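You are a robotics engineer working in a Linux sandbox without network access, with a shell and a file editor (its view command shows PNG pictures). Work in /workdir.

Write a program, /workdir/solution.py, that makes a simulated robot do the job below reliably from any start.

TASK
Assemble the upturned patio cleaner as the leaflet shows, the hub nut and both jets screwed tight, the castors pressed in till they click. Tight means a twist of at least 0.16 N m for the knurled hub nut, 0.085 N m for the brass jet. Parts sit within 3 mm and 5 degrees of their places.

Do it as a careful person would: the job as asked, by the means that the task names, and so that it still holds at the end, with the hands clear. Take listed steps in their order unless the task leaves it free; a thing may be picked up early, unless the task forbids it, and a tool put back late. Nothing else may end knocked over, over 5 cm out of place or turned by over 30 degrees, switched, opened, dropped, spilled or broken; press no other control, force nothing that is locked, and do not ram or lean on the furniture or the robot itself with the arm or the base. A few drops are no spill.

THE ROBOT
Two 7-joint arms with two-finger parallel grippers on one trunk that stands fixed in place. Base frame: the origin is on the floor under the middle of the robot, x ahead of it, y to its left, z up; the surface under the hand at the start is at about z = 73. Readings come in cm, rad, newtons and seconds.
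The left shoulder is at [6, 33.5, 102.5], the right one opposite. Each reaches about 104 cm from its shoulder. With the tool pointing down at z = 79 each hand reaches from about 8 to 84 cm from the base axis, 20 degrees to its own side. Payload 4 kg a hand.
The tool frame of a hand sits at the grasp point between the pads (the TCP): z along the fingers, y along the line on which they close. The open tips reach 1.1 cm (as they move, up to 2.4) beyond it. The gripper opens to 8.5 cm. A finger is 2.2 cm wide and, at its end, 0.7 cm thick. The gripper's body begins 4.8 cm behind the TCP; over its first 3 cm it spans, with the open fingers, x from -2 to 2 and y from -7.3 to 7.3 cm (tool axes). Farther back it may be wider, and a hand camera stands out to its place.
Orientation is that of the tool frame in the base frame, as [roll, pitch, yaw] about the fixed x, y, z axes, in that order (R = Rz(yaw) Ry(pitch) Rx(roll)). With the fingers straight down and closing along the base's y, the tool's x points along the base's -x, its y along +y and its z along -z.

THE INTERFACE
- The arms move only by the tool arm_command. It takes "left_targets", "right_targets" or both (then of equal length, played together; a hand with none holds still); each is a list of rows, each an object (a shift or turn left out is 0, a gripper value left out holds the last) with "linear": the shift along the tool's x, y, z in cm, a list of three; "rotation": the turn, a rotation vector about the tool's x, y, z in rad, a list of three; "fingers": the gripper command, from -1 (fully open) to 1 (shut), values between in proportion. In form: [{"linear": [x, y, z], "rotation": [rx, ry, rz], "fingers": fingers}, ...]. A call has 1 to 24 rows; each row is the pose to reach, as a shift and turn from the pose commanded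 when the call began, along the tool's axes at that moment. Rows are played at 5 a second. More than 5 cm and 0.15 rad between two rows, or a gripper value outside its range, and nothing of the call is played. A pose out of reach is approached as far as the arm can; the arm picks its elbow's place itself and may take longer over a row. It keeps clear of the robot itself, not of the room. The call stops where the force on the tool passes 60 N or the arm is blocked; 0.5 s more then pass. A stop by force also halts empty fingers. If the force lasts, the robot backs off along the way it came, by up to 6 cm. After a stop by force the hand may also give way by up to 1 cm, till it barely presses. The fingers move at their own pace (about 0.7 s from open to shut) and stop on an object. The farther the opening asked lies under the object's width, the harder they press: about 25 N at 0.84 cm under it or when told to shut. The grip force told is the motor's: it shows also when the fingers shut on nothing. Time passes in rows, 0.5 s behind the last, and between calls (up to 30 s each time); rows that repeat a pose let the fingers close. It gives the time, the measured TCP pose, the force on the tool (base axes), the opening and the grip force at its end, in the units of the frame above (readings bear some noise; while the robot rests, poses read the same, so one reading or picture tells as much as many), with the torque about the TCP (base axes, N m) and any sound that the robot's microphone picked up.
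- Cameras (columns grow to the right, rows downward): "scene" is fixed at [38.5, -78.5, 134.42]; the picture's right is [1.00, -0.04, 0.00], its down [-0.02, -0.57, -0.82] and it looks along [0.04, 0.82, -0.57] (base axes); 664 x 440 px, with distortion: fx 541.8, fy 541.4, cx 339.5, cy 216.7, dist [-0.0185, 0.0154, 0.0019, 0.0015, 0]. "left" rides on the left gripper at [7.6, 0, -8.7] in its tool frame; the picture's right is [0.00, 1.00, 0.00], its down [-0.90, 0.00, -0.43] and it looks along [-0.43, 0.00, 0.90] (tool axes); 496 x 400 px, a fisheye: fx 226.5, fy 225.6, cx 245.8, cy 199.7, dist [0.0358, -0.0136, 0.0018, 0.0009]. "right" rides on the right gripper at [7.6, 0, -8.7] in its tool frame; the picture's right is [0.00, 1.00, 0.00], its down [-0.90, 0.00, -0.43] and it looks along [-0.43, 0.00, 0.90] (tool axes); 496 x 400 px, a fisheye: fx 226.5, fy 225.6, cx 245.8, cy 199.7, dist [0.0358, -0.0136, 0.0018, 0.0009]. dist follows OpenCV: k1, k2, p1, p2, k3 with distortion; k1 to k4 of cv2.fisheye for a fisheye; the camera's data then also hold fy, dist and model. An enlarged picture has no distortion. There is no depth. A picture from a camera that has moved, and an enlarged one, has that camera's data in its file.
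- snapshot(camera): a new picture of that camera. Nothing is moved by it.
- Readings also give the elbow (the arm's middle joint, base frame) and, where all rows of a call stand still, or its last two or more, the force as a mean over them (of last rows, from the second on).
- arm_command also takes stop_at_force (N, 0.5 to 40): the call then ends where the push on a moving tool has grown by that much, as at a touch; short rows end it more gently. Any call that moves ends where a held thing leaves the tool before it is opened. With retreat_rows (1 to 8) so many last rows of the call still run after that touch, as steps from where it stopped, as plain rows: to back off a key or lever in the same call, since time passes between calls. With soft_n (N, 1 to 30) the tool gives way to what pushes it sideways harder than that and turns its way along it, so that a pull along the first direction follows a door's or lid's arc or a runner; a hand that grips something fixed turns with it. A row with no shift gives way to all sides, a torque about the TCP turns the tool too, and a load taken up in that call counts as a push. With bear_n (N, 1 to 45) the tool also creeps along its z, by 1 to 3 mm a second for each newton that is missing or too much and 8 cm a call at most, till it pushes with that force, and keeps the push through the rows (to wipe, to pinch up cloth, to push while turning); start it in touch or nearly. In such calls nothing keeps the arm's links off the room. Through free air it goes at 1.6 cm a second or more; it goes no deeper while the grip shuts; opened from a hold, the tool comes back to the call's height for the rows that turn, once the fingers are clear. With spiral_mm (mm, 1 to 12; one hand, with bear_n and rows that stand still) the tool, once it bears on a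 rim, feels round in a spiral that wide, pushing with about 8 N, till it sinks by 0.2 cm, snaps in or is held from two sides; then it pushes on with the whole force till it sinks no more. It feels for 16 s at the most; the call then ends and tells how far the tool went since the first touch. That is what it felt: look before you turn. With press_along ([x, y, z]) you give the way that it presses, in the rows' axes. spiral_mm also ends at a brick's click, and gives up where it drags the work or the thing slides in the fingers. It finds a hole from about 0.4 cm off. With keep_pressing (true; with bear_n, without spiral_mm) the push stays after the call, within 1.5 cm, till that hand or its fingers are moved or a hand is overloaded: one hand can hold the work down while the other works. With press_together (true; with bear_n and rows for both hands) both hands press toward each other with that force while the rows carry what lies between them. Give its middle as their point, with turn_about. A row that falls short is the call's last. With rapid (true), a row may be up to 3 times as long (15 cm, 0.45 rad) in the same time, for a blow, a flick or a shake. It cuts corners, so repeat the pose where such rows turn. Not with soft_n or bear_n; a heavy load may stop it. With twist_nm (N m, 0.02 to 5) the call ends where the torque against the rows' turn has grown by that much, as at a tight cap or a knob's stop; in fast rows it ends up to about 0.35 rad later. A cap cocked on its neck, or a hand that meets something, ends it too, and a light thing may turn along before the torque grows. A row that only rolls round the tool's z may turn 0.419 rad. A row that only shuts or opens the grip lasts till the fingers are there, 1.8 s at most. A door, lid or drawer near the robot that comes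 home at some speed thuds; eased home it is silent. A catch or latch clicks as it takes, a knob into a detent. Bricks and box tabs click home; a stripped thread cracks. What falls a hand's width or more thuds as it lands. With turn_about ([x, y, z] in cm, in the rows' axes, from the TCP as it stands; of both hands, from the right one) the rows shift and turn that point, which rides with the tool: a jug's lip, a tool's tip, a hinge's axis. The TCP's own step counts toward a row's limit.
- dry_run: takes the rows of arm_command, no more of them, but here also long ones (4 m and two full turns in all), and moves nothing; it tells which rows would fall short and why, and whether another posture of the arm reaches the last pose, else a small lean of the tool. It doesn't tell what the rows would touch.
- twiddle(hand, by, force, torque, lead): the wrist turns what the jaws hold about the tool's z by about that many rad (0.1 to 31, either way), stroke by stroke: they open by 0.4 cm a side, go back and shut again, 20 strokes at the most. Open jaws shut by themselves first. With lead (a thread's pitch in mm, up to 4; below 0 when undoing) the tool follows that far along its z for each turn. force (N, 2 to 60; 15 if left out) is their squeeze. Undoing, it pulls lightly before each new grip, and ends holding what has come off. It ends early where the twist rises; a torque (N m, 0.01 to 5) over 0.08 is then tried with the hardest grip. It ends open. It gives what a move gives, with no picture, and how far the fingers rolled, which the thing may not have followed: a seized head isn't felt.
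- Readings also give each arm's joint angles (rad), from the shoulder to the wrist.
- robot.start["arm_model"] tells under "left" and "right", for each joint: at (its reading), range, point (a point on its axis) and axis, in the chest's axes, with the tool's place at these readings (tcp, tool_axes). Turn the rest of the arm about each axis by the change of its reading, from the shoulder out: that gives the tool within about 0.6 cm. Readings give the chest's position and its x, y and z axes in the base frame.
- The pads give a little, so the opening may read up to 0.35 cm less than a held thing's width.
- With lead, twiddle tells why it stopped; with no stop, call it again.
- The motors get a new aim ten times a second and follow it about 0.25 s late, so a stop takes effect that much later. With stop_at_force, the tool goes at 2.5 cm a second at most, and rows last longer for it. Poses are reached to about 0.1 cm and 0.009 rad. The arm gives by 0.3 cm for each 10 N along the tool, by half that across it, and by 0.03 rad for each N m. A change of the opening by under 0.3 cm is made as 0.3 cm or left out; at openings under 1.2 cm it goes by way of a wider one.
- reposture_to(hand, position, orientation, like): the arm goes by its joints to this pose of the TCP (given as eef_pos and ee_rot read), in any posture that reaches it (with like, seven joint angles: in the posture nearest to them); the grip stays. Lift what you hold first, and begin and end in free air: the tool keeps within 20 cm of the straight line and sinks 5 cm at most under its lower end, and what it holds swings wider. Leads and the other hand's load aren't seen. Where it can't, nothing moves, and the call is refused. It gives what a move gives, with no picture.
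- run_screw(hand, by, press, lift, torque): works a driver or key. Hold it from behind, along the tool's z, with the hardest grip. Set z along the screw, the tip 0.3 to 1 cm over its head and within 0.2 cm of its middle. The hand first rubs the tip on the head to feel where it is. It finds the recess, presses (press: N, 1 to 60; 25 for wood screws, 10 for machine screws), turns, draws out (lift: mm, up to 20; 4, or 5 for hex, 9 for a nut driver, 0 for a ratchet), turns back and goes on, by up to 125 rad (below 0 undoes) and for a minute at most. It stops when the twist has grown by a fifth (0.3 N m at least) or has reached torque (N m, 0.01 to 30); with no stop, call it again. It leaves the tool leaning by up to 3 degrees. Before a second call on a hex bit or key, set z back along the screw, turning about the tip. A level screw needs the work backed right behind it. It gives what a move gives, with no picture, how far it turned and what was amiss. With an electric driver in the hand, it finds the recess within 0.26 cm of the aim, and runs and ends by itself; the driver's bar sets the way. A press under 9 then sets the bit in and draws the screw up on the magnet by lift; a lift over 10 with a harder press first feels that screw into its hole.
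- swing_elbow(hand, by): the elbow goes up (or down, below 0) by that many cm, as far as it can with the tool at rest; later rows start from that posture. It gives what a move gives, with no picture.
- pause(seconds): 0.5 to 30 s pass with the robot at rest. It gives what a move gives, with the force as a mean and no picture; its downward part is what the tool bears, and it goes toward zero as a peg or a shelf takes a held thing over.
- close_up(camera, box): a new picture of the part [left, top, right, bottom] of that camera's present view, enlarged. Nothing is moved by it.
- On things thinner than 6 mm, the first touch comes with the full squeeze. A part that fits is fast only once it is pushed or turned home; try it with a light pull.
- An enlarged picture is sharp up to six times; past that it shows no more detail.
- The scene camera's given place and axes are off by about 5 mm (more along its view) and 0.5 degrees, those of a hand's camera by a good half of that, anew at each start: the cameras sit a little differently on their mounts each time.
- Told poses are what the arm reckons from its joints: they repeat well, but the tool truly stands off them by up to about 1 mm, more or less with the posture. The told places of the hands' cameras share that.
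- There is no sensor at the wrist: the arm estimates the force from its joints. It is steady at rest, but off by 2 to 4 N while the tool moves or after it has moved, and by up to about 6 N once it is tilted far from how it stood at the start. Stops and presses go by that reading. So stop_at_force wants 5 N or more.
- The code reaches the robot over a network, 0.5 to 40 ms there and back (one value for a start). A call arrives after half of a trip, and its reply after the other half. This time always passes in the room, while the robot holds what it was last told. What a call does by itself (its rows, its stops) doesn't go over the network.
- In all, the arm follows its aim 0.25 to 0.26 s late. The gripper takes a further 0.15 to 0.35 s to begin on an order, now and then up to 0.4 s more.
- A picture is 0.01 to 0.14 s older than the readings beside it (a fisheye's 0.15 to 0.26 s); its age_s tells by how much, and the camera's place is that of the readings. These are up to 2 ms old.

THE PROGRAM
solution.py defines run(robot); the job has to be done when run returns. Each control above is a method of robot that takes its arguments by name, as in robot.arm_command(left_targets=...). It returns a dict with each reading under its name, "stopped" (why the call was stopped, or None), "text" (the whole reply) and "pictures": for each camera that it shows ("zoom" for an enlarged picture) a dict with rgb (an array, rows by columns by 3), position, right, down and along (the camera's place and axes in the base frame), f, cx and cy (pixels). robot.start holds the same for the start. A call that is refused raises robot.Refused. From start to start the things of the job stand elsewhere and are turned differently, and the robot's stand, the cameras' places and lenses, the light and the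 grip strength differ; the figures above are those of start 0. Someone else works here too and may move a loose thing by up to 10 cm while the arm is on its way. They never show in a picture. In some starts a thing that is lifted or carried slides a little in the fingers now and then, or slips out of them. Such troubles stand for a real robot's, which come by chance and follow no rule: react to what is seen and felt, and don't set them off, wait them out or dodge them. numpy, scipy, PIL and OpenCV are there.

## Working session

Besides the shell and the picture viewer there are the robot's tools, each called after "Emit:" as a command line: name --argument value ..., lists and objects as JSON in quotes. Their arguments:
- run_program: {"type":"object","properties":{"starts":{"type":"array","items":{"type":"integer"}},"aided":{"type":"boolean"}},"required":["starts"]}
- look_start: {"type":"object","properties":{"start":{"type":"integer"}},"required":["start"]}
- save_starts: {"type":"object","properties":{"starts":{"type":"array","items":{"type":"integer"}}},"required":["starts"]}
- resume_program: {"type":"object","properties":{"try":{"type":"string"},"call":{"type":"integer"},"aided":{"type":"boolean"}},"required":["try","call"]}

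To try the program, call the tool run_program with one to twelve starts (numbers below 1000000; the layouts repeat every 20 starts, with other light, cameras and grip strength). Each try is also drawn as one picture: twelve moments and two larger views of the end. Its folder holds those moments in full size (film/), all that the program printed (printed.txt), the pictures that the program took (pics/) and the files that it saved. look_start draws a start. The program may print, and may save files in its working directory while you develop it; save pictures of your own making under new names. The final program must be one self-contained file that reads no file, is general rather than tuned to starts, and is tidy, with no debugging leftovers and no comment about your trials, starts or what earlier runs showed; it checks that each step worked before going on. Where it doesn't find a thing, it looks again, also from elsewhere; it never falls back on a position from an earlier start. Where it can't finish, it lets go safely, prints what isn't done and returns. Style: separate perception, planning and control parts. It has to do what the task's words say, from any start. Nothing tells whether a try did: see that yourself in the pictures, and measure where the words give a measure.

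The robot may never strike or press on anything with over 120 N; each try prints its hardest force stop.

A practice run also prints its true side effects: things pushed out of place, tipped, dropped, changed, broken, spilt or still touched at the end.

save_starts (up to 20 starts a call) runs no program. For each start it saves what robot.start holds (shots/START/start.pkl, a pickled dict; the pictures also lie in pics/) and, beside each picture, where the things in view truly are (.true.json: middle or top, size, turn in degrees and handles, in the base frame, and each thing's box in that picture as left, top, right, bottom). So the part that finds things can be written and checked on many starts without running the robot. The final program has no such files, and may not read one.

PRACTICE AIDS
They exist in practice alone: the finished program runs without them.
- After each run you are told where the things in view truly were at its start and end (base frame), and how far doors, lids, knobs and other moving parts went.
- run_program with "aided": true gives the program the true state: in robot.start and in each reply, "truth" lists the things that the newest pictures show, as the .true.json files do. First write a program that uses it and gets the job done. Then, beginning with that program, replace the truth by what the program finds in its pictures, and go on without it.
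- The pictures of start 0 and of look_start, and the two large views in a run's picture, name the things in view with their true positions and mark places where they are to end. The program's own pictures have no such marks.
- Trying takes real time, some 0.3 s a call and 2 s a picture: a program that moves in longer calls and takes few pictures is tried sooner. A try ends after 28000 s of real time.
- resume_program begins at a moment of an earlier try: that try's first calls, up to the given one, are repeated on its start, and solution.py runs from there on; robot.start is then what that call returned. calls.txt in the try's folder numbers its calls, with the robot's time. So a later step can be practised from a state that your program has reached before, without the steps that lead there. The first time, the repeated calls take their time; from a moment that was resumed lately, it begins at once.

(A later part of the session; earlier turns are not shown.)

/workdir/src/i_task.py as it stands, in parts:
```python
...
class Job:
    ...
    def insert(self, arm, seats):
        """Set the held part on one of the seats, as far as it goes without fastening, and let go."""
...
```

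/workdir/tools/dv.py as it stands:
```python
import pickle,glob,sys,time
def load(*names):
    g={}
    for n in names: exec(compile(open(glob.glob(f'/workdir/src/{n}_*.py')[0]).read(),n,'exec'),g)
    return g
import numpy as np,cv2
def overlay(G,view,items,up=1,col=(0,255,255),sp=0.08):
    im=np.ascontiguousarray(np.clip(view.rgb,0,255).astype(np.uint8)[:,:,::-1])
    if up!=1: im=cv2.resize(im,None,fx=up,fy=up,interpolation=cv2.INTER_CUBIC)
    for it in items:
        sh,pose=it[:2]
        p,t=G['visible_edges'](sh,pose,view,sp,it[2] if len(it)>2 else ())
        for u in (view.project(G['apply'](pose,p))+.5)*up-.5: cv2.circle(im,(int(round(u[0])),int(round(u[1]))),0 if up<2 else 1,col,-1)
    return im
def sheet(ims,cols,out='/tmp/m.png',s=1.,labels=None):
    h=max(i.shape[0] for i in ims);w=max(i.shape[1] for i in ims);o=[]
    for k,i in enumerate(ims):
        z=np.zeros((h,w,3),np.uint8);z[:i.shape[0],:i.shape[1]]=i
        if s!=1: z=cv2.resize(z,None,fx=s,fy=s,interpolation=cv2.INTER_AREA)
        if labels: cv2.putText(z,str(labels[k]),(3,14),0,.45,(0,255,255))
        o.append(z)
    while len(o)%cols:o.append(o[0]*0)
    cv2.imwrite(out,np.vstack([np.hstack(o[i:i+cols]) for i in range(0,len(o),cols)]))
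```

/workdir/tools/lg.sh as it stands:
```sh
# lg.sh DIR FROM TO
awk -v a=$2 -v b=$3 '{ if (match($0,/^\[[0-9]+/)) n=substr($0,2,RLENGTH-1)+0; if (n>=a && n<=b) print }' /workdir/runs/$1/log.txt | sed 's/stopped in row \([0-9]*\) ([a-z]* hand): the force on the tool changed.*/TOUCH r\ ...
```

Emit:
run_program --starts '[0,1,2,4,6,7,8,9]' --aided true

```text
start 0: the program ran to its end; ended at 1517 s after 895 calls; force stops 0; side effects: none; picture: runs/017_start0/film.png
truly, at the start (base frame, cm): patio cleaner deck middle [41.2, 3.1, 75.9], turned 98.0 degrees; ball bearing middle [60.4, 9.0, 73.6], turned 40.0 degrees; seal collar middle [34.2, 20.8, 73.4], turned 63.0 degrees; spray bar middle [47.0, 21.3, 73.6], turned -2.0 degrees; knurled hub nut middle [38.1, 27.3, 73.7], turned -142.0 degrees; castor middle [30.7, -19.6, 74.0], turned -117.0 degrees; castor middle [62.2, -30.5, 74.0], turned 167.0 degrees; castor middle [59.3, -17.4, 74.1], turned 159.0 degrees; castor middle [42.2, -26.0, 74.0], turned 144.0 degrees; brass jet middle [60.4, -10.6, 73.8], turned 171.0 degrees; brass jet middle [60.0, -2.6, 73.8], turned 112.0 degrees; grease tin middle [53.5, 32.3, 73.8], turned -75.0 degrees; cup seal middle [49.8, -33.8, 73.4], turned -90.0 degrees; hollow dowel middle [56.5, -34.0, 73.6], turned -90.0 degrees; cup seal middle [42.9, -34.1, 73.4], turned -90.0 degrees; brown mailer right inner wall middle [38.7, 33.7, 73.1], turned to -0.0 degrees (shut 90.0, open 0.0)
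truly, at the end (base frame, cm): patio cleaner deck middle [41.2, 3.0, 75.9], turned 98.0 degrees; ball bearing middle [41.2, 3.1, 74.8], turned 6.0 degrees; seal collar middle [41.2, 3.1, 75.9], turned 66.0 degrees; spray bar middle [41.3, 3.1, 76.9], turned -82.0 degrees; knurled hub nut middle [41.2, 3.0, 78.3], turned -155.0 degrees; castor middle [33.0, -8.8, 76.9], turned -82.0 degrees; castor middle [49.7, 13.7, 76.9], turned -81.0 degrees; castor middle [59.3, -17.4, 74.1], turned 159.0 degrees; castor middle [52.6, -5.9, 76.9], turned -81.0 degrees; brass jet middle [42.3, -4.7, 77.9], turned -35.0 degrees; brass jet middle [40.2, 10.8, 77.9], turned -157.0 degrees; alloy pump head middle [36.0, -57.0, 75.5], turned -90.0 degrees; brown mailer front wall middle [31.3, 51.5, 73.1], turned to 0.0 degrees (shut 90.0, open 0.0); brown mailer middle [38.7, 51.5, 73.1], turned -90.0 degrees; brown mailer right front ear middle [31.4, 41.0, 73.1], turned to -0.0 degrees (shut 90.0, open 0.0); seal retainer middle [36.5, -40.2, 73.5], turned -90.0 degrees
truly, parts that move: brown mailer right inner wall turns from 90 (shut) to 0 (open) degrees: -0 at the start, -0 to -0 on the way, -0 at the end; brown mailer right wall top turns from 90 (shut) to 0 (open) degrees: -0 at the start, -0 to -0 on the way, -0 at the end; brown mailer right outer wall turns from 90 (shut) to 0 (open) degrees: -0 at the start, -0 to -0 on the way, -0 at the end; brown mailer right front ear turns from 90 (shut) to 0 (open) degrees: -0 at the start, -0 to -0 on the way, -0 at the end; brown mailer right lid wing turns from 90 (shut) to 0 (open) degrees: 0 at the start, 0 to 0 on the way, 0 at the end; brown mailer right back ear turns from 90 (shut) to 0 (open) degrees: 0 at the start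, 0 to 0 on the way, 0 at the end; brown mailer front wall turns from 90 (shut) to 0 (open) degrees: 0 at the start, 0 to 0 on the way, 0 at the end; brown mailer left front ear turns from 90 (shut) to 0 (open) degrees: -0 at the start, -0 to -0 on the way, -0 at the end
[72] Setback: the ball bearing isn't where it was seen
[652] Setback: there is no way to take the castor
[895] Not done: castor

start 1: the program ran to its end; ended at 1632 s after 978 calls; force stops 0; side effects: none; picture: runs/017_start1/film.png
truly, at the start (base frame, cm): patio cleaner deck middle [48.0, 8.5, 75.9], turned -90.0 degrees; ball bearing middle [51.6, 25.3, 73.6], turned -64.0 degrees; seal collar middle [45.7, 41.0, 73.4], turned -101.0 degrees; spray bar middle [49.2, 31.8, 73.6], turned 2.0 degrees; knurled hub nut middle [37.6, 26.0, 73.7], turned -135.0 degrees; castor middle [36.1, -10.2, 74.3], turned -11.0 degrees; castor middle [33.3, -17.3, 74.0], turned -159.0 degrees; castor middle [30.8, -1.6, 74.0], turned -105.0 degrees; castor middle [59.1, -9.2, 74.2], turned 154.0 degrees; brass jet middle [32.1, 10.5, 73.8], turned 63.0 degrees; brass jet middle [50.2, -19.1, 73.8], turned -130.0 degrees; hollow dowel middle [56.5, -24.0, 73.6], turned -90.0 degrees; cup seal middle [49.8, -23.8, 73.4], turned -90.0 degrees; cup seal middle [42.9, -24.1, 73.4], turned -90.0 degrees; grease tin middle [53.5, 42.3, 73.8], turned -75.0 degrees; leaflet middle [78.1, 1.6, 86.3], turned -90.0 degrees
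truly, at the end (base frame, cm): patio cleaner deck middle [48.1, 8.3, 75.9], turned -90.0 degrees; ball bearing middle [48.1, 8.3, 74.8], turned -90.0 degrees; seal collar middle [48.1, 8.3, 75.9], turned -140.0 degrees; spray bar middle [48.1, 8.3, 76.9], turned -90.0 degrees; knurled hub nut middle [48.1, 8.3, 78.3], turned -146.0 degrees; castor middle [58.0, -2.2, 76.9], turned -90.0 degrees; castor middle [58.0, 17.6, 76.9], turned -90.0 degrees; castor middle [38.2, -2.2, 76.9], turned -90.0 degrees; castor middle [59.1, -9.2, 74.2], turned 154.0 degrees; brass jet middle [48.2, 0.5, 77.9], turned 34.0 degrees; brass jet middle [48.1, 16.1, 77.9], turned 123.0 degrees; alloy pump head middle [36.0, -47.0, 75.5], turned -90.0 degrees; brown mailer right front ear middle [31.4, 51.0, 73.1], turned to -0.0 degrees (shut 90.0, open 0.0); brown mailer right outer wall middle [38.7, 49.8, 73.1], turned to -0.0 degrees (shut 90.0, open 0.0); brown mailer right wall top middle [38.7, 46.7, 73.1], turned to -0.0 degrees (shut 90.0, open 0.0); brown mailer right inner wall middle [38.7, 43.7, 73.1], turned to -0.0 degrees (shut 90.0, open 0.0)
truly, parts that move: brown mailer right inner wall turns from 90 (shut) to 0 (open) degrees: -0 at the start, -0 to -0 on the way, -0 at the end; brown mailer right wall top turns from 90 (shut) to 0 (open) degrees: -0 at the start, -0 to -0 on the way, -0 at the end; brown mailer right outer wall turns from 90 (shut) to 0 (open) degrees: -0 at the start, -0 to -0 on the way, -0 at the end; brown mailer right front ear turns from 90 (shut) to 0 (open) degrees: -0 at the start, -0 to -0 on the way, -0 at the end; brown mailer right back ear turns from 90 (shut) to 0 (open) degrees: 0 at the start, 0 to 0 on the way, 0 at the end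; brown mailer right lid wing turns from 90 (shut) to 0 (open) degrees: 0 at the start, 0 to 0 on the way, 0 at the end; brown mailer front wall turns from 90 (shut) to 0 (open) degrees: 0 at the start, 0 to 0 on the way, 0 at the end
[294] Setback: the brass jet lies otherwise than planned for
[332] Setback: the fingers missed the brass jet
[561] Setback: the castor isn't where it was seen
[709] Setback: there is no way to take the castor
[856] Setback: there is no way to take the castor
[978] Not done: castor

start 2: the program ran to its end; ended at 1161 s after 695 calls; force stops 0; side effects: none; picture: runs/017_start2/film.png
truly, at the start (base frame, cm): patio cleaner deck middle [49.4, 0.4, 75.9], turned -86.0 degrees; ball bearing middle [46.6, 16.3, 73.6], turned -97.0 degrees; seal collar middle [36.6, 25.7, 73.4], turned -150.0 degrees; spray bar middle [55.4, 21.9, 73.6], turned 1.0 degrees; knurled hub nut middle [30.8, 12.8, 73.7], turned -49.0 degrees; castor middle [30.5, 4.8, 74.0], turned 128.0 degrees; castor middle [30.9, -2.5, 74.0], turned -45.0 degrees; castor middle [29.5, -10.9, 74.0], turned 126.0 degrees; castor middle [41.6, -26.0, 74.0], turned -146.0 degrees; brass jet middle [33.3, -27.2, 73.8], turned 42.0 degrees; brass jet middle [63.2, -16.3, 73.8], turned -128.0 degrees; cup seal middle [49.8, -33.8, 73.4], turned -90.0 degrees; cup seal middle [42.9, -34.1, 73.4], turned -90.0 degrees; hollow dowel middle [56.5, -34.0, 73.6], turned -90.0 degrees; cup seal middle [36.8, -33.6, 73.4], turned -90.0 degrees; seal retainer middle [49.7, -40.4, 73.5], turned -90.0 degrees
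truly, at the end (base frame, cm): patio cleaner deck middle [55.6, -3.2, 75.9], turned -85.0 degrees; ball bearing middle [55.6, -3.2, 74.8], turned -111.0 degrees; seal collar middle [55.6, -3.2, 75.9], turned -47.0 degrees; spray bar middle [55.6, -3.2, 76.9], turned -87.0 degrees; knurled hub nut middle [55.6, -3.2, 78.3], turned -39.0 degrees; castor middle [30.5, 4.8, 74.0], turned 128.0 degrees; castor middle [30.9, -2.5, 74.0], turned -45.0 degrees; castor middle [29.5, -10.9, 74.0], turned 126.0 degrees; castor middle [41.6, -26.0, 74.0], turned -146.0 degrees; brass jet middle [55.1, 4.6, 78.3], turned 153.0 degrees; brass jet middle [56.0, -11.0, 77.9], turned 47.0 degrees; alloy pump head middle [36.0, -57.0, 75.5], turned -90.0 degrees; brown mailer front wall middle [31.3, 51.5, 73.1], turned to 0.0 degrees (shut 90.0, open 0.0); brown mailer middle [38.7, 51.5, 73.1], turned -90.0 degrees; brown mailer right front ear middle [31.4, 41.0, 73.1], turned to -0.0 degrees (shut 90.0, open 0.0); seal retainer middle [36.5, -40.2, 73.5], turned -90.0 degrees
truly, parts that move: brown mailer right inner wall turns from 90 (shut) to 0 (open) degrees: -0 at the start, -0 to -0 on the way, -0 at the end; brown mailer right wall top turns from 90 (shut) to 0 (open) degrees: -0 at the start, -0 to -0 on the way, -0 at the end; brown mailer right front ear turns from 90 (shut) to 0 (open) degrees: -0 at the start, -0 to -0 on the way, -0 at the end; brown mailer right outer wall turns from 90 (shut) to 0 (open) degrees: -0 at the start, -0 to -0 on the way, -0 at the end; brown mailer right lid wing turns from 90 (shut) to 0 (open) degrees: 0 at the start, 0 to 0 on the way, 0 at the end; brown mailer right back ear turns from 90 (shut) to 0 (open) degrees: 0 at the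 start, 0 to 0 on the way, 0 at the end; brown mailer front wall turns from 90 (shut) to 0 (open) degrees: 0 at the start, 0 to 0 on the way, 0 at the end; brown mailer left front ear turns from 90 (shut) to 0 (open) degrees: -0 at the start, -0 to -0 on the way, -0 at the end
[82] Setback: the deck isn't where it was seen
[348] Setback: the brass jet isn't on its seat
[498] Setback: the brass jet isn't where it was seen
[628] Setback: no brass jet is to be seen
[691] Setback: the brass jet isn't where it was seen
[695] Not done: brass jet, castor, castor, castor, castor

start 4: the program ran to its end; ended at 865 s after 409 calls; force stops 0; side effects: none; picture: runs/017_start4/film.png
truly, at the start (base frame, cm): patio cleaner deck middle [43.7, 8.4, 75.9], turned -90.0 degrees; ball bearing middle [35.4, 34.2, 73.6], turned -16.0 degrees; seal collar middle [40.5, 28.5, 73.4], turned 24.0 degrees; spray bar middle [27.9, 28.7, 73.6], turned -97.0 degrees; knurled hub nut middle [54.9, 34.0, 73.7], turned 27.0 degrees; castor middle [28.7, -8.4, 74.0], turned 135.0 degrees; castor middle [23.5, 5.6, 74.0], turned 126.0 degrees; castor middle [25.1, 14.1, 74.0], turned -141.0 degrees; castor middle [51.4, -6.5, 76.2], turned -67.0 degrees; brass jet middle [24.7, -1.8, 73.8], turned -9.0 degrees; brass jet middle [58.6, 5.1, 73.8], turned 33.0 degrees; grease tin middle [48.5, 42.3, 73.8], turned -75.0 degrees; leaflet middle [73.7, 1.4, 86.3], turned -87.0 degrees; hollow dowel middle [51.5, -24.0, 73.6], turned -90.0 degrees; brown mailer right lid wing middle [48.4, 51.8, 73.1], turned to 0.0 degrees (shut 90.0, open 0.0); brown mailer right inner wall middle [33.7, 43.7, 73.1], turned to -0.0 degrees (shut 90.0, open 0.0)
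truly, at the end (base frame, cm): patio cleaner deck middle [43.4, 8.3, 75.9], turned -90.0 degrees; ball bearing middle [43.4, 8.3, 74.8], turned -16.0 degrees; seal collar middle [43.4, 8.3, 75.9], turned 14.0 degrees; spray bar middle [43.4, 8.3, 76.9], turned -92.0 degrees; knurled hub nut middle [43.4, 8.3, 78.3], turned -3.0 degrees; castor middle [28.7, -8.4, 74.0], turned 135.0 degrees; castor middle [23.5, 5.6, 74.0], turned 126.0 degrees; castor middle [25.1, 14.1, 74.0], turned -141.0 degrees; castor middle [51.4, -6.5, 76.2], turned -67.0 degrees; brass jet middle [43.2, 0.4, 77.7], turned -47.0 degrees; brass jet middle [58.0, 30.0, 73.8], turned 0.0 degrees; alloy pump head middle [31.0, -47.0, 75.5], turned -90.0 degrees; brown mailer right outer wall middle [33.7, 49.8, 73.1], turned to -0.0 degrees (shut 90.0, open 0.0); brown mailer right wall top middle [33.7, 46.7, 73.1], turned to -0.0 degrees (shut 90.0, open 0.0); brown mailer right front ear middle [26.4, 51.0, 73.1], turned to -0.0 degrees (shut 90.0, open 0.0); brown mailer right inner wall middle [33.7, 43.7, 73.1], turned to -0.0 degrees (shut 90.0, open 0.0)
truly, parts that move: brown mailer right lid wing turns from 90 (shut) to 0 (open) degrees: 0 at the start, 0 to 0 on the way, 0 at the end; brown mailer right inner wall turns from 90 (shut) to 0 (open) degrees: -0 at the start, -0 to -0 on the way, -0 at the end; brown mailer right back ear turns from 90 (shut) to 0 (open) degrees: 0 at the start, 0 to 0 on the way, 0 at the end; brown mailer right wall top turns from 90 (shut) to 0 (open) degrees: -0 at the start, -0 to -0 on the way, -0 at the end; brown mailer right outer wall turns from 90 (shut) to 0 (open) degrees: -0 at the start, -0 to -0 on the way, -0 at the end; brown mailer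 right front ear turns from 90 (shut) to 0 (open) degrees: -0 at the start, -0 to -0 on the way, -0 at the end
[323] Setback: reposture_to was refused: it found no way there; nothing moved
[404] Not done: brass jet, castor, castor, castor, castor

start 6: the program ran to its end; ended at 1533 s after 893 calls; force stops 0; side effects: none; picture: runs/017_start6/film.png
truly, at the start (base frame, cm): patio cleaner deck middle [53.0, 8.5, 75.9], turned -90.0 degrees; ball bearing middle [52.6, 24.7, 73.6], turned 62.0 degrees; seal collar middle [69.1, 18.8, 73.4], turned 170.0 degrees; spray bar middle [36.0, 16.7, 73.6], turned -90.0 degrees; knurled hub nut middle [65.5, 27.5, 73.7], turned 77.0 degrees; castor middle [35.7, -6.1, 74.0], turned 31.0 degrees; castor middle [37.1, 3.2, 74.0], turned -96.0 degrees; castor middle [68.2, -0.5, 74.0], turned 157.0 degrees; castor middle [68.4, -16.6, 74.0], turned -159.0 degrees; brass jet middle [40.6, -15.8, 73.8], turned -55.0 degrees; brass jet middle [50.4, -15.6, 73.8], turned -134.0 degrees; cup seal middle [41.8, -23.6, 73.4], turned -90.0 degrees; grease tin middle [58.5, 42.3, 73.8], turned -75.0 degrees; cup seal middle [47.9, -24.1, 73.4], turned -90.0 degrees; brown mailer right inner wall middle [43.7, 43.7, 73.1], turned to -0.0 degrees (shut 90.0, open 0.0); cup seal middle [54.8, -23.8, 73.4], turned -90.0 degrees
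truly, at the end (base frame, cm): patio cleaner deck middle [53.1, 8.6, 75.9], turned -90.0 degrees; ball bearing middle [53.1, 8.5, 74.8], turned 47.0 degrees; seal collar middle [53.1, 8.6, 75.9], turned 154.0 degrees; spray bar middle [53.1, 8.5, 76.9], turned -90.0 degrees; knurled hub nut middle [53.1, 8.6, 78.3], turned 50.0 degrees; castor middle [63.0, -1.9, 76.9], turned -90.0 degrees; castor middle [43.2, -1.9, 76.9], turned -90.0 degrees; castor middle [68.3, 5.4, 74.0], turned 155.0 degrees; castor middle [63.0, 17.9, 76.9], turned -90.0 degrees; brass jet middle [53.1, 16.3, 77.9], turned -147.0 degrees; brass jet middle [53.1, 0.7, 77.9], turned 14.0 degrees; alloy pump head middle [41.0, -47.0, 75.5], turned -90.0 degrees; brown mailer right front ear middle [36.4, 51.0, 73.1], turned to -0.0 degrees (shut 90.0, open 0.0); brown mailer right outer wall middle [43.7, 49.8, 73.1], turned to -0.0 degrees (shut 90.0, open 0.0); brown mailer right wall top middle [43.7, 46.7, 73.1], turned to -0.0 degrees (shut 90.0, open 0.0); brown mailer front wall middle [36.3, 61.5, 73.1], turned to 0.0 degrees (shut 90.0, open 0.0)
truly, parts that move: brown mailer right inner wall turns from 90 (shut) to 0 (open) degrees: -0 at the start, -0 to -0 on the way, -0 at the end; brown mailer right wall top turns from 90 (shut) to 0 (open) degrees: -0 at the start, -0 to -0 on the way, -0 at the end; brown mailer right outer wall turns from 90 (shut) to 0 (open) degrees: -0 at the start, -0 to -0 on the way, -0 at the end; brown mailer right front ear turns from 90 (shut) to 0 (open) degrees: -0 at the start, -0 to -0 on the way, -0 at the end; brown mailer right back ear turns from 90 (shut) to 0 (open) degrees: 0 at the start, 0 to 0 on the way, 0 at the end; brown mailer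 front wall turns from 90 (shut) to 0 (open) degrees: 0 at the start, 0 to 0 on the way, 0 at the end; brown mailer right lid wing turns from 90 (shut) to 0 (open) degrees: 0 at the start, 0 to 0 on the way, 0 at the end
[81] Setback: the ball bearing left the fingers
[388] Setback: close_up was refused: -7 is not a number from 0 to 400
[543] Setback: reposture_to was refused: it found no way there; nothing moved
[705] Setback: there is no way to take the castor
[889] Setback: the castor lies otherwise than planned for
[891] Not done: castor

start 7: the program ran to its end; ended at 943 s after 542 calls; force stops 0; side effects: none; picture: runs/017_start7/film.png
truly, at the start (base frame, cm): patio cleaner deck middle [44.5, 1.1, 75.9], turned -179.0 degrees; ball bearing middle [52.2, 17.9, 73.6], turned 92.0 degrees; seal collar middle [41.2, 18.2, 73.4], turned -121.0 degrees; spray bar middle [35.3, 24.5, 73.6], turned 177.0 degrees; knurled hub nut middle [26.0, -16.7, 73.7], turned -24.0 degrees; castor middle [45.3, -23.4, 74.0], turned -26.0 degrees; castor middle [48.3, -14.8, 74.0], turned -98.0 degrees; castor middle [25.7, -0.5, 74.0], turned -34.0 degrees; castor middle [56.5, -26.5, 74.0], turned -149.0 degrees; brass jet middle [33.3, -13.5, 73.8], turned 110.0 degrees; brass jet middle [26.8, -27.1, 73.8], turned 54.0 degrees; hollow dowel middle [51.5, -34.0, 73.6], turned -90.0 degrees; hollow dowel middle [51.5, -40.5, 73.6], turned -90.0 degrees; cup seal middle [44.8, -33.8, 73.4], turned -90.0 degrees; seal retainer middle [44.7, -40.4, 73.5], turned -90.0 degrees; seal retainer middle [38.1, -40.7, 73.5], turned -90.0 degrees
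truly, at the end (base frame, cm): patio cleaner deck middle [44.5, 1.1, 75.9], turned -179.0 degrees; ball bearing middle [44.5, 1.1, 74.8], turned 90.0 degrees; seal collar middle [44.5, 1.1, 75.9], turned -137.0 degrees; spray bar middle [44.5, 1.1, 76.9], turned 178.0 degrees; knurled hub nut middle [44.5, 1.1, 78.3], turned 18.0 degrees; castor middle [45.3, -23.4, 74.0], turned -26.0 degrees; castor middle [48.3, -14.8, 74.0], turned -98.0 degrees; castor middle [25.7, -0.5, 74.0], turned -34.0 degrees; castor middle [56.5, -26.5, 74.0], turned -149.0 degrees; brass jet middle [33.3, -13.5, 73.8], turned 110.0 degrees; brass jet middle [52.3, 0.9, 77.7], turned 87.0 degrees; alloy pump head middle [31.0, -57.0, 75.5], turned -90.0 degrees; brown mailer middle [33.7, 51.5, 73.1], turned -90.0 degrees; brown mailer front wall middle [26.3, 51.5, 73.1], turned to 0.0 degrees (shut 90.0, open 0.0); seal retainer middle [31.5, -40.2, 73.5], turned -90.0 degrees; brown mailer back wall middle [41.2, 51.5, 73.1], turned to -0.0 degrees (shut 90.0, open 0.0)
truly, parts that move: brown mailer right inner wall turns from 90 (shut) to 0 (open) degrees: -0 at the start, -0 to -0 on the way, -0 at the end; brown mailer right wall top turns from 90 (shut) to 0 (open) degrees: -0 at the start, -0 to -0 on the way, -0 at the end; brown mailer right front ear turns from 90 (shut) to 0 (open) degrees: -0 at the start, -0 to -0 on the way, -0 at the end; brown mailer right outer wall turns from 90 (shut) to 0 (open) degrees: -0 at the start, -0 to -0 on the way, -0 at the end; brown mailer right lid wing turns from 90 (shut) to 0 (open) degrees: 0 at the start, 0 to 0 on the way, 0 at the end; brown mailer right back ear turns from 90 (shut) to 0 (open) degrees: 0 at the start, 0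 to 0 on the way, 0 at the end; brown mailer front wall turns from 90 (shut) to 0 (open) degrees: 0 at the start, 0 to 0 on the way, 0 at the end; brown mailer back wall turns from 90 (shut) to 0 (open) degrees: -0 at the start, -0 to -0 on the way, -0 at the end
[242] Setback: the fingers missed the brass jet
[362] Setback: no brass jet is to be seen
[422] Setback: there is no way to take the brass jet
[542] Not done: brass jet, castor, castor, castor, castor

start 8: the program ran to its end; ended at 1464 s after 864 calls; force stops 0; side effects: none; picture: runs/017_start8/film.png
truly, at the start (base frame, cm): patio cleaner deck middle [49.8, -5.7, 75.9], turned -90.0 degrees; ball bearing middle [52.8, 17.2, 73.6], turned 22.0 degrees; seal collar middle [36.5, 9.4, 73.4], turned 78.0 degrees; spray bar middle [36.5, 19.0, 73.6], turned 176.0 degrees; knurled hub nut middle [51.1, 9.1, 73.7], turned -73.0 degrees; castor middle [45.0, -20.0, 74.0], turned -103.0 degrees; castor middle [32.4, -11.9, 74.0], turned -43.0 degrees; castor middle [63.0, -31.8, 74.0], turned 172.0 degrees; castor middle [30.4, -24.0, 74.0], turned -108.0 degrees; brass jet middle [62.1, -20.5, 73.8], turned -87.0 degrees; brass jet middle [32.6, -18.6, 73.8], turned 67.0 degrees; cup seal middle [49.8, -38.8, 73.4], turned -90.0 degrees; hollow dowel middle [56.5, -39.0, 73.6], turned -90.0 degrees; cup seal middle [42.9, -39.1, 73.4], turned -90.0 degrees; seal retainer middle [49.7, -45.4, 73.5], turned -90.0 degrees; hollow dowel middle [56.5, -45.5, 73.6], turned -90.0 degrees
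truly, at the end (base frame, cm): patio cleaner deck middle [49.8, -5.5, 75.9], turned -89.0 degrees; ball bearing middle [49.8, -5.5, 74.8], turned 23.0 degrees; seal collar middle [49.8, -5.5, 75.9], turned 63.0 degrees; spray bar middle [49.8, -5.5, 76.9], turned 91.0 degrees; knurled hub nut middle [49.8, -5.5, 78.3], turned -85.0 degrees; castor middle [45.0, -20.0, 74.0], turned -103.0 degrees; castor middle [40.0, -16.1, 76.9], turned -90.0 degrees; castor middle [59.5, 4.0, 76.9], turned -90.0 degrees; castor middle [59.8, -15.8, 76.9], turned -90.0 degrees; brass jet middle [49.9, -13.3, 77.9], turned 134.0 degrees; brass jet middle [49.7, 2.3, 77.9], turned -151.0 degrees; alloy pump head middle [36.0, -62.0, 75.5], turned -90.0 degrees; brown mailer front wall middle [31.3, 46.5, 73.1], turned to 0.0 degrees (shut 90.0, open 0.0); seal retainer middle [36.5, -45.2, 73.5], turned -90.0 degrees; brown mailer left front ear middle [31.4, 57.0, 73.1], turned to -0.0 degrees (shut 90.0, open 0.0); brown mailer middle [38.7, 46.5, 73.1], turned -90.0 degrees
truly, parts that move: brown mailer right front ear turns from 90 (shut) to 0 (open) degrees: -0 at the start, -0 to -0 on the way, -0 at the end; brown mailer right wall top turns from 90 (shut) to 0 (open) degrees: -0 at the start, -0 to -0 on the way, -0 at the end; brown mailer right inner wall turns from 90 (shut) to 0 (open) degrees: -0 at the start, -0 to -0 on the way, -0 at the end; brown mailer right outer wall turns from 90 (shut) to 0 (open) degrees: -0 at the start, -0 to -0 on the way, -0 at the end; brown mailer front wall turns from 90 (shut) to 0 (open) degrees: 0 at the start, 0 to 0 on the way, 0 at the end; brown mailer right lid wing turns from 90 (shut) to 0 (open) degrees: 0 at the start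, 0 to 0 on the way, 0 at the end; brown mailer right back ear turns from 90 (shut) to 0 (open) degrees: 0 at the start, 0 to 0 on the way, 0 at the end; brown mailer left front ear turns from 90 (shut) to 0 (open) degrees: -0 at the start, -0 to -0 on the way, -0 at the end
[291] Setback: the brass jet left the fingers
[465] Setback: reposture_to was refused: it found no way there; nothing moved
[681] Setback: there is no way to take the castor
[863] Not done: castor

start 9: the program ran to its end; ended at 1820 s after 972 calls; force stops 0; side effects: none; picture: runs/017_start9/film.png
truly, at the start (base frame, cm): patio cleaner deck middle [46.4, -1.0, 75.9], turned -94.0 degrees; ball bearing middle [29.0, -15.2, 73.6], turned -141.0 degrees; seal collar middle [58.6, 22.6, 73.4], turned -157.0 degrees; spray bar middle [50.1, 14.8, 73.6], turned 7.0 degrees; knurled hub nut middle [32.1, 22.1, 73.7], turned 1.0 degrees; castor middle [43.1, -27.1, 74.0], turned 70.0 degrees; castor middle [51.7, -24.2, 74.0], turned -95.0 degrees; castor middle [65.0, -29.8, 74.0], turned 125.0 degrees; castor middle [57.5, -23.7, 74.0], turned -132.0 degrees; brass jet middle [28.3, 5.1, 73.8], turned 20.0 degrees; brass jet middle [61.2, 2.2, 73.8], turned 111.0 degrees; hollow dowel middle [56.5, -34.0, 73.6], turned -90.0 degrees; cup seal middle [49.8, -33.8, 73.4], turned -90.0 degrees; grease tin middle [53.5, 32.3, 73.8], turned -75.0 degrees; cup seal middle [42.9, -34.1, 73.4], turned -90.0 degrees; hollow dowel middle [56.5, -40.5, 73.6], turned -90.0 degrees
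truly, at the end (base frame, cm): patio cleaner deck middle [46.5, -0.9, 75.9], turned -94.0 degrees; ball bearing middle [46.5, -0.9, 74.8], turned -174.0 degrees; seal collar middle [46.5, -0.9, 75.9], turned -149.0 degrees; spray bar middle [46.5, -0.9, 76.9], turned 86.0 degrees; knurled hub nut middle [46.5, -0.9, 78.3], turned -18.0 degrees; castor middle [55.5, -12.2, 76.9], turned -95.0 degrees; castor middle [57.1, 7.6, 76.9], turned -94.0 degrees; castor middle [35.8, -10.6, 76.9], turned -94.0 degrees; castor middle [37.3, 9.1, 76.9], turned -94.0 degrees; brass jet middle [47.1, 6.9, 77.9], turned -133.0 degrees; brass jet middle [45.9, -8.7, 77.9], turned -4.0 degrees; alloy pump head middle [36.0, -57.0, 75.5], turned -90.0 degrees; brown mailer front wall middle [31.3, 51.5, 73.1], turned to 0.0 degrees (shut 90.0, open 0.0); brown mailer middle [38.7, 51.5, 73.1], turned -90.0 degrees; brown mailer right front ear middle [31.4, 41.0, 73.1], turned to -0.0 degrees (shut 90.0, open 0.0); seal retainer middle [36.5, -40.2, 73.5], turned -90.0 degrees
truly, parts that move: brown mailer right inner wall turns from 90 (shut) to 0 (open) degrees: -0 at the start, -0 to -0 on the way, -0 at the end; brown mailer right wall top turns from 90 (shut) to 0 (open) degrees: -0 at the start, -0 to -0 on the way, -0 at the end; brown mailer right outer wall turns from 90 (shut) to 0 (open) degrees: -0 at the start, -0 to -0 on the way, -0 at the end; brown mailer right front ear turns from 90 (shut) to 0 (open) degrees: -0 at the start, -0 to -0 on the way, -0 at the end; brown mailer right lid wing turns from 90 (shut) to 0 (open) degrees: 0 at the start, 0 to 0 on the way, 0 at the end; brown mailer right back ear turns from 90 (shut) to 0 (open) degrees: 0 at the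 start, 0 to 0 on the way, 0 at the end; brown mailer front wall turns from 90 (shut) to 0 (open) degrees: 0 at the start, 0 to 0 on the way, 0 at the end; brown mailer left front ear turns from 90 (shut) to 0 (open) degrees: -0 at the start, -0 to -0 on the way, -0 at the end
[345] Setback: the deck isn't where it was seen
[535] Setback: the brass jet left the fingers
[972] The patio cleaner is assembled.
```

```bash
cd /workdir; for s in 0 1 2 4 6 7 8 9; do echo "== $s"; grep -h "CHOOSE\|\*\*\* [SN]" runs/017_start$s/log.txt | grep -v "bearing \[\|collar \[\|bar \[\|nut \[" | sed 's/ \+/ /g; s/ [0-9]*s c[-0-9]*\]/]/; s/CHOOSE //; s/camyaw/y/g; s/tilt //g; s/spare 1.4//; s/\*\*\* Setback://' | awk '!s[substr($0,index($0,"]"))]++' | cut -c1-150; done
```

```text
== 0
[72]  the ball bearing isn't where it was seen
[298] brass jet [ 60.49 -10.41 73.8 ] left cost 1.98 grasp 1.33  pick 55u y -99 place 35d y -127 [40.23 10.91 76.79] seat
[350] brass jet [60.08 -2.42 73.8 ] left cost 2.61 grasp 0.06  pick 0u y 22 place 0d y -90 [60. -1.02 73.8 ] STOPOVER
[367] brass jet [60. -1.98 73.88] right cost 2.25 grasp 1.27  pick 55u y 90 place 35d y -39 [40.51 10.73 76.88] seat
[422] castor [ 62.38 -30.36 73.89] left cost 2.57 grasp 1.20  pick 55u y -113 place 39d y 68 [49.83 14.22 73.83] seat
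[486] castor [ 42.29 -25.98 73.88] right cost 2.70 grasp 1.47  pick 35d y 50 place 57u y 113 [52.47 -5.26 73.85] seat
[554] castor [ 30.86 -19.54 73.88] right cost 4.09 grasp 1.00  pick 35u y 158 place 34u y 83 [ 58.09 -30.96 74.07] STOPOVER
[571] castor [ 58.02 -28. 73.98] left cost 2.42 grasp 0.78  pick 55u y -107 place 37d y -127 [32.82 -8.11 73.91] seat
[652]  there is no way to take the castor
[895] *** Not done: castor
== 1
[231] brass jet [ 50.13 -19.06 73.8 ] left cost 1.95 grasp 1.33  pick 55u y -40 place 35d y -120 [48.13 16.22 76.75] seat
[289] brass jet [32.21 10.57 73.8 ] left cost 2.19 grasp 1.51  pick 35d y -118 place 55u y -109 [47.66 0.56 76.71] seat
[294]  the brass jet lies otherwise than planned for
[294] brass jet [32.03 10.53 73.8 ] right cost 2.48 grasp 0.06  pick 0d y 153 place 0d y 66 [31.4 11.89 73.8 ] STOPOVER
[316] brass jet [31.01 11.07 73.93] left cost 2.25 grasp 1.27  pick 35d y -114 place 55u y -124 [47.66 0.56 76.71] seat
[332]  the fingers missed the brass jet
[396] brass jet [32.33 14.26 73.8 ] right cost 3.76 grasp 0.06 spare 0.7 pick 0u y 68 place 0d y 6 [31.03 23.9 73.8 ] STOPOVER
[412] brass jet [32. 24.04 73.8 ] left cost 2.38 grasp 1.33  pick 55u y -126 place 35d y 57 [47.61 0.67 76.68] seat
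[482] castor [ 33.32 -17.24 73.95] left cost 2.64 grasp 1.26  pick 35d y 107 place 57u y -90 [58.01 18.18 73.86] seat
[550] castor [30.8 -1.61 73.89] right cost 4.01 grasp 0.95  pick 18d y -13 place 17d y -148 [30.79 24.03 74.07] STOPOVER
[561]  the castor isn't where it was seen
[625] castor [ 30.38 -10.11 73.93] left cost 3.72 grasp 1.10  pick 18u y -10 place 18u y -91 [ 59.6 -23.9 74.07] STOPOVER
[642] castor [ 59.01 -20.93 73.91] left cost 1.99 grasp 0.93  pick 55u y -97 place 36d y -150 [38.11 -1.46 73.85] seat
[709]  there is no way to take the castor
[770] castor [ 36.07 -10.16 73.99] right cost 4.03 grasp 1.39  pick 12d y -101 place 9u y -69 [ 47.45 -15.48 74.07] STOPOVER
[789] castor [ 49.05 -18.02 73.97] right cost 2.30 grasp 1.14  pick 35u y 107 place 57d y -75 [57.94 -1.58 73.79] seat
[978] *** Not done: castor
== 2
[82]  the deck isn't where it was seen
[313] brass jet [ 33.27 -27.18 73.8 ] right cost 2.35 grasp 1.47  pick 45d y -48 place 45u y 65 [54.93 4.37 76.87] seat
[348]  the brass jet isn't on its seat
[411] brass jet [ 63.16 -16.27 73.8 ] right cost 3.54 grasp 0.68  pick 17d y -38 place 17d y 66 [ 64.4 -22.11 73.8 ] STOPOVER
[431] brass jet [ 64.02 -22.99 73.82] right cost 2.10 grasp 1.30  pick 55u y 66 place 34d y 140 [ 56.47 -11.13 76.8 ] seat
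[490] brass jet [68.69 25.85 73.8 ] left cost 3.73 grasp 0.68  pick 17d y -90 place 17d y 66 [64.4 26.89 73.8 ] STOPOVER
[498]  the brass jet isn't where it was seen
[559] brass jet [ 28.31 -28.8 73.8 ] left cost 5.12 grasp 0.06  pick 0d y -90 place 0d y 150 [ 39.84 -10.49 73.8 ] STOPOVER
[628]  no brass jet is to be seen
[687] brass jet [60.04 26.15 73.8 ] left cost 2.35 grasp 1.33  pick 55u y 89 place 34d y 93 [55.44 4.44 76.94] seat
[695] *** Not done: brass jet, castor, castor, castor, castor
== 4
[231] brass jet [24.56 -1.76 73.8 ] left cost 2.37 grasp 1.51  pick 35d y -99 place 55u y -120 [43.5 0.47 76.79] seat
[286] brass jet [58.81 5.19 73.8 ] left cost 4.26 grasp 1.01  pick 17d y -57 place 17d y -90 [58. 25.98 73.8 ] STOPOVER
[305] brass jet [58.02 25.04 73.81] right cost 2.60 grasp 1.51  pick 35d y -90 place 55u y 89 [43.54 15.97 76.83] seat
[323]  reposture_to was refused: it found no way there; nothing moved
[328] brass jet [58. 25.99 73.84] right cost 1.68 grasp 1.50  pick 35d y -90 place 55u y 134 [43.54 15.97 76.83] seat
[347] brass jet [58.09 27.07 73.84] right cost 1.69 grasp 1.50  pick 35d y -90 place 55u y 134 [43.54 15.97 76.83] seat
[365] brass jet [57.97 28.05 73.81] right cost 1.71 grasp 1.50  pick 35d y -90 place 55u y 134 [43.54 15.97 76.83] seat
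[383] brass jet [58.02 28.96 73.81] right cost 1.73 grasp 1.50  pick 35d y -90 place 55u y 134 [43.54 15.97 76.83] seat
[404] *** Not done: brass jet, castor, castor, castor, castor
== 6
[81]  the ball bearing left the fingers
[302] brass jet [ 50.65 -15.7 73.8 ] left cost 2.16 grasp 1.47  pick 45u y -44 place 45d y -120 [53.03 16.26 76.84] seat
[360] brass jet [ 40.86 -15.82 73.8 ] left cost 2.55 grasp 1.47  pick 45u y 35 place 45d y -122 [53.24 16.21 76.87] seat
[388]  close_up was refused: -7 is not a number from 0 to 400
[396] brass jet [ 40.65 -15.86 73.86] left cost 2.56 grasp 1.30  pick 55u y 35 place 35d y 87 [53.54 16.37 76.94] seat
[462] castor [ 68.68 -16.72 73.98] left cost 1.75 grasp 0.78  pick 55u y -75 place 37d y 90 [63.1 18.38 73.93] seat
[529] castor [35.94 -6.09 73.95] right cost 2.59 grasp 1.29  pick 45d y -65 place 48u y 105 [63.02 -1.38 73.89] seat
[543]  reposture_to was refused: it found no way there; nothing moved
[552] castor [38.99 27.06 74.05] right cost 1.77 grasp 0.67  pick 55u y 53 place 37d y -60 [63.02 -1.38 73.89] seat
[618] castor [37.36 3.26 73.95] right cost 3.47 grasp 0.82  pick 7d y -6 place 5d y 60 [39.93 29.81 74.07] STOPOVER
[637] castor [39.02 27.03 74.04] right cost 1.96 grasp 0.72  pick 55u y 53 place 37d y 180 [43.44 18.31 73.89] seat
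[705]  there is no way to take the castor
[884] castor [68.63 5.36 73.97] left cost 13.32 grasp 1.29 spare 0.7 pick 45d y 59 place 47u y -75 [43.34 18.41 73.87] seat
[889]  the castor lies otherwise than planned for
[891] *** Not done: castor
== 7
[228] brass jet [ 26.87 -27.04 73.8 ] right cost 2.38 grasp 1.47  pick 45d y -37 place 45u y 136 [36.77 0.93 76.84] seat
[242]  the fingers missed the brass jet
[305] brass jet [ 26.01 -26.42 73.8 ] right cost 3.32 grasp 1.47  pick 45u y 103 place 44d y -29 [36.73 0.91 76.73] seat
[362]  no brass jet is to be seen
[422]  there is no way to take the brass jet
[542] *** Not done: brass jet, castor, castor, castor, castor
== 8
[222] brass jet [ 32.6 -18.53 73.8 ] right cost 2.17 grasp 1.51  pick 35d y -23 place 55u y 105 [49.93 2.26 76.83] seat
[278] brass jet [ 62.16 -20.44 73.8 ] right cost 2.79 grasp 0.06  pick 0d y 2 place 0d y 66 [ 55.4 -30.11 73.8 ] STOPOVER
[291]  the brass jet left the fingers
[352] brass jet [ 62.16 -18.81 73.8 ] right cost 4.40 grasp 0.06  pick 0u y 3 place 0d y -78 [ 55.2 -31.95 73.8 ] STOPOVER
[371] brass jet [ 55.02 -31.03 73.81] left cost 2.59 grasp 1.47  pick 45u y -78 place 45d y 59 [ 49.85 -13.3 76.79] seat
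[450] castor [ 62.98 -31.84 73.93] left cost 2.54 grasp 1.40  pick 45u y -104 place 48d y 75 [59.75 4.32 73.97] seat
[465]  reposture_to was refused: it found no way there; nothing moved
[471] castor [ 61.02 -32.02 73.99] left cost 1.68 grasp 1.18  pick 45u y -95 place 47d y 60 [59.75 4.32 73.97] seat
[536] castor [ 32.41 -11.8 73.93] left cost 3.91 grasp 1.37  pick 35d y -137 place 58u y -75 [40.02 4.45 73.86] seat
[599] castor [ 30.44 -23.95 73.94] left cost 3.84 grasp 0.63  pick 5d y 162 place 5u y -20 [ 29.07 -29.57 74.07] STOPOVER
[616] castor [ 32.04 -30.08 73.99] right cost 2.26 grasp 0.78  pick 55u y 153 place 37d y -59 [ 59.82 -15.28 73.93] seat
[681]  there is no way to take the castor
[863] *** Not done: castor
== 9
[231] brass jet [61.25 2.26 73.8 ] left cost 2.88 grasp 0.06  pick 0d y -159 place 0u y -30 [61.84 13.51 73.8 ] STOPOVER
[252] brass jet [61.03 13.98 73.82] left cost 2.01 grasp 1.33  pick 55u y -78 place 35d y 56 [45.93 -8.82 76.77] seat
[304] brass jet [28.34 5.14 73.8 ] left cost 5.10 grasp 1.01  pick 17d y -70 place 17d y -90 [32. 15.97 73.8 ] STOPOVER
[321] brass jet [32.01 15. 73.79] right cost 2.58 grasp 1.51  pick 35d y -90 place 55u y 84 [47.44 6.68 76.91] seat
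[345]  the deck isn't where it was seen
[416] brass jet [32.11 16.05 73.8 ] right cost 2.53 grasp 1.51  pick 35d y -91 place 55u y 84 [47.4 6.76 76.66] seat
[507] brass jet [32.05 17.1 73.8 ] right cost 2.54 grasp 1.51  pick 35d y -90 place 55u y 83 [47.41 6.75 76.73] seat
[535]  the brass jet left the fingers
[597] brass jet [30.85 31.2 73.8 ] right cost 2.37 grasp 1.33  pick 55u y 104 place 35d y -51 [47.42 6.74 76.69] seat
[664] castor [ 43.16 -27.14 73.93] right cost 2.37 grasp 1.37  pick 35d y -24 place 58u y 101 [ 55.7 -11.52 73.94] seat
[726] castor [ 51.79 -24.17 73.92] left cost 3.30 grasp 0.92 spare 0.7 pick 55u y -12 place 38d y 71 [57.23 8.22 73.84] seat
[795] castor [ 65.12 -29.95 73.95] right cost 3.81 grasp 1.30  pick 12d y 37 place 5u y 90 [ 62.6 -34.9 74.07] STOPOVER
[815] castor [ 62.07 -31.97 73.99] right cost 2.89 grasp 1.14  pick 35d y 87 place 57u y 101 [35.86 -9.92 73.83] seat
[883] castor [ 57.57 -23.76 73.94] right cost 5.93 grasp 0.63  pick 6d y 138 place 5u y 80 [ 60.09 -30.96 74.07] STOPOVER
[902] castor [ 60.02 -27.96 73.98] right cost 3.06 grasp 1.04  pick 45d y 76 place 47u y -49 [37.37 9.74 73.91] seat
```

```bash
cd /workdir; sh tools/lg.sh 017_start1 300 333 170; echo; sh tools/lg.sh 017_start7 228 243 170;  sh tools/lg.sh 017_start7 303 305 | grep -v seat; sh tools/lg.sh 017_start7 355 422 | grep "jet\|Set"; echo; sh tools/lg.sh 017_start2 330 348 170; echo;  sh tools/lg.sh 017_start9 335 352 170; sh tools/lg.sh 017_start9 430 445 170; sh tools/lg.sh 017_start9 520 536 170
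```

```text
[302] part brass jet s0.77 [ 0.16 0.03 0. 0. 0. -0.01]
[306] part brass jet s0.79 [-0.01 -0.01 0. 0. 0. -0. ]
[315] TRUE brass jet [31. 11.1 73.8] -24.0 tilt 90
[316] CHOOSE brass jet [31.01 11.07 73.93] left cost 2.25 grasp 1.27 spare 1.4 pick tilt 35d camyaw -114 place tilt 55u camyaw -124 [47.66 0.56 76.71] seat
[325] part brass jet s0.77 [-0.03 -0.03 -0.01 0. 0. 0. ]
[329] part brass jet s0.73 [-0.04 -0.08 -0.02 0. 0. -0. ]
[332] TRUE brass jet [32.4 14.3 73.8] 158.0 tilt 90
[332] *** Setback: the fingers missed the brass jet

[228] seat s0.77 [-0. -0. 0.04 0. 0. -0. ] deckz 73.04 | deck s0.59 [-0.01 0.01 -0.04 -0. ] play -0.2
[228] stance hub nut [-0.01 0. 0.01] lean 0.005 yaw 34 s0.74
[228] *** Fitted: hub nut
[228] CHOOSE brass jet [ 26.87 -27.04 73.8 ] right cost 2.38 grasp 1.47 spare 1.4 pick tilt 45d camyaw -37 place tilt 45u camyaw 136 [36.77 0.93 76.84] seat
[235] part brass jet s0.85 [-0.04 -0.09 -0. 0. 0. -0. ]
[239] part brass jet s0.87 [ 0.03 -0.02 -0.02 -0. -0. 0. ]
[242] TRUE brass jet [ 26. -26.4 73.8] 13.0 tilt 90
[242] *** Setback: the fingers missed the brass jet
[305] survey True votes 0.28 
 deck 44.5,1.1,75.8 1 s0.61 
 castor rack 42.0,-18.1,74.1 -0 s0.90 
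 brass jet 26.0,-26.4,73.8 13 s0.67 
 castor 48.3,-14.8,73.9 82 s0.68 
 castor 56.5,-26.5,73.9 31 s0.67 
 castor 45.3,-23.4,73.9 153 s0.65 
 castor 25.6,-0.6,73.9 145 s0.62
[356] TRUE brass jet [52.3 1.1 77.7] 91.0 tilt 2
[362] stance brass jet [ 0.02 0.05 -0.17] lean 0.024 yaw 29 s0.88
[362] *** Fitted: brass jet
[362] *** Setback: no brass jet is to be seen
 brass jet 33.3,-13.5,73.8 110 s0.57 
[422] *** Setback: there is no way to take the brass jet

[334] held s0.85 [ 0.08 0.06 0.05 -0.01 0.01 0.01] gap [1.85]
[335] | deck s0.45 [-0.02 0.18 -0.05 -0. ] play 0.2
[336] seat s0.85 [ 0.05 0. -0. -0. 0. -0.01] deckz 73.02 | deck s0.45 [-0.02 0.18 -0.05 -0. ] play 0.2
[339] held s0.87 [-0.04 0. -0.01 -0. -0. 0. ] gap [1.85]
[341] seat s0.84 [ 0.05 0.02 -0.01 -0. 0. -0.01] deckz 72.99 | deck s0.53 [-0.06 -0.03 -0.01 0. ] play 0.2
[343] release [-0.01 -0.03 0.31] F [-3.5, -1.3, 2.3]
[344] TRUE brass jet [54.9 4.5 78.1] 155.0 tilt 1
[347] | deck s0.47 [-0.03 0.02 0.02 0. ] play -0.2
[348] seat s0.83 [ 0.01 0.02 0.02 0. -0. -0. ] deckz 73.03 | deck s0.47 [-0.03 0.02 0.02 0. ] play -0.2
[348] stance brass jet [ 0.01 -0.02 0.17] lean 0.016 yaw 0 s0.37
[348] *** Setback: the brass jet isn't on its seat

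[344] held s0.84 [ 0.14 0.07 0.06 -0.01 0.02 0. ] gap [1.84]
[345] | deck s0.30 [0. 0. 0. 0.] play -2.1
[345] *** Setback: the deck isn't where it was seen
[352] TRUE brass jet [32.1 16. 73.8] 0.0 tilt 90
[436] held s0.84 [0.05 0.05 0.08 0.01 0.02 0.01] gap [1.84]
[437] | deck s0.34 [0. 0. 0. 0.] play -2.1
[437] *** Setback: the deck isn't where it was seen
[445] TRUE brass jet [32. 17. 73.8] 0.0 tilt 90
[529] held s0.83 [0.15 0.08 0.16 0. 0.01 0.01] gap [1.84]
[530] | deck s0.32 [0. 0. 0. 0.] play -2.1
[530] *** Setback: the deck isn't where it was seen
[535] TRUE brass jet [30.8 31.1 74.1] 14.0 tilt 98
[535] {'sf': 12.0} [32.02, 16.6, 80.48] F [-1.5, 1.8, 0.8] gap 0.0 stopped in row 3 (right hand): the held thing left the tool; the commanded pose is now the measured one
[535] *** Setback: the brass jet left the fingers
```

```bash
cd /workdir; python3 - <<'E'
import sys;sys.path.insert(0,'tools')
import dv,cv2
d='runs/017_start'
dv.sheet([cv2.imread(d+f) for f in ['2/v0348_stance.jpg','9/v0345_deck.jpg','2/v0347_deck.jpg','7/v0239_part.jpg','1/v0329_part.jpg','9/v0344_held.jpg']],3,s=1)
E
for s in 4 6 8; do grep -n -B1 -A1 -i "refus" runs/017_start$s/calls.txt | head -4; done; ls runs/017_start7/pics | head -5; ls runs/017_start7/pics | wc -l; du -sh runs
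```

```text
000_left.json
000_left.png
000_right.json
000_right.png
000_scene.json
542
2.5G	runs
```

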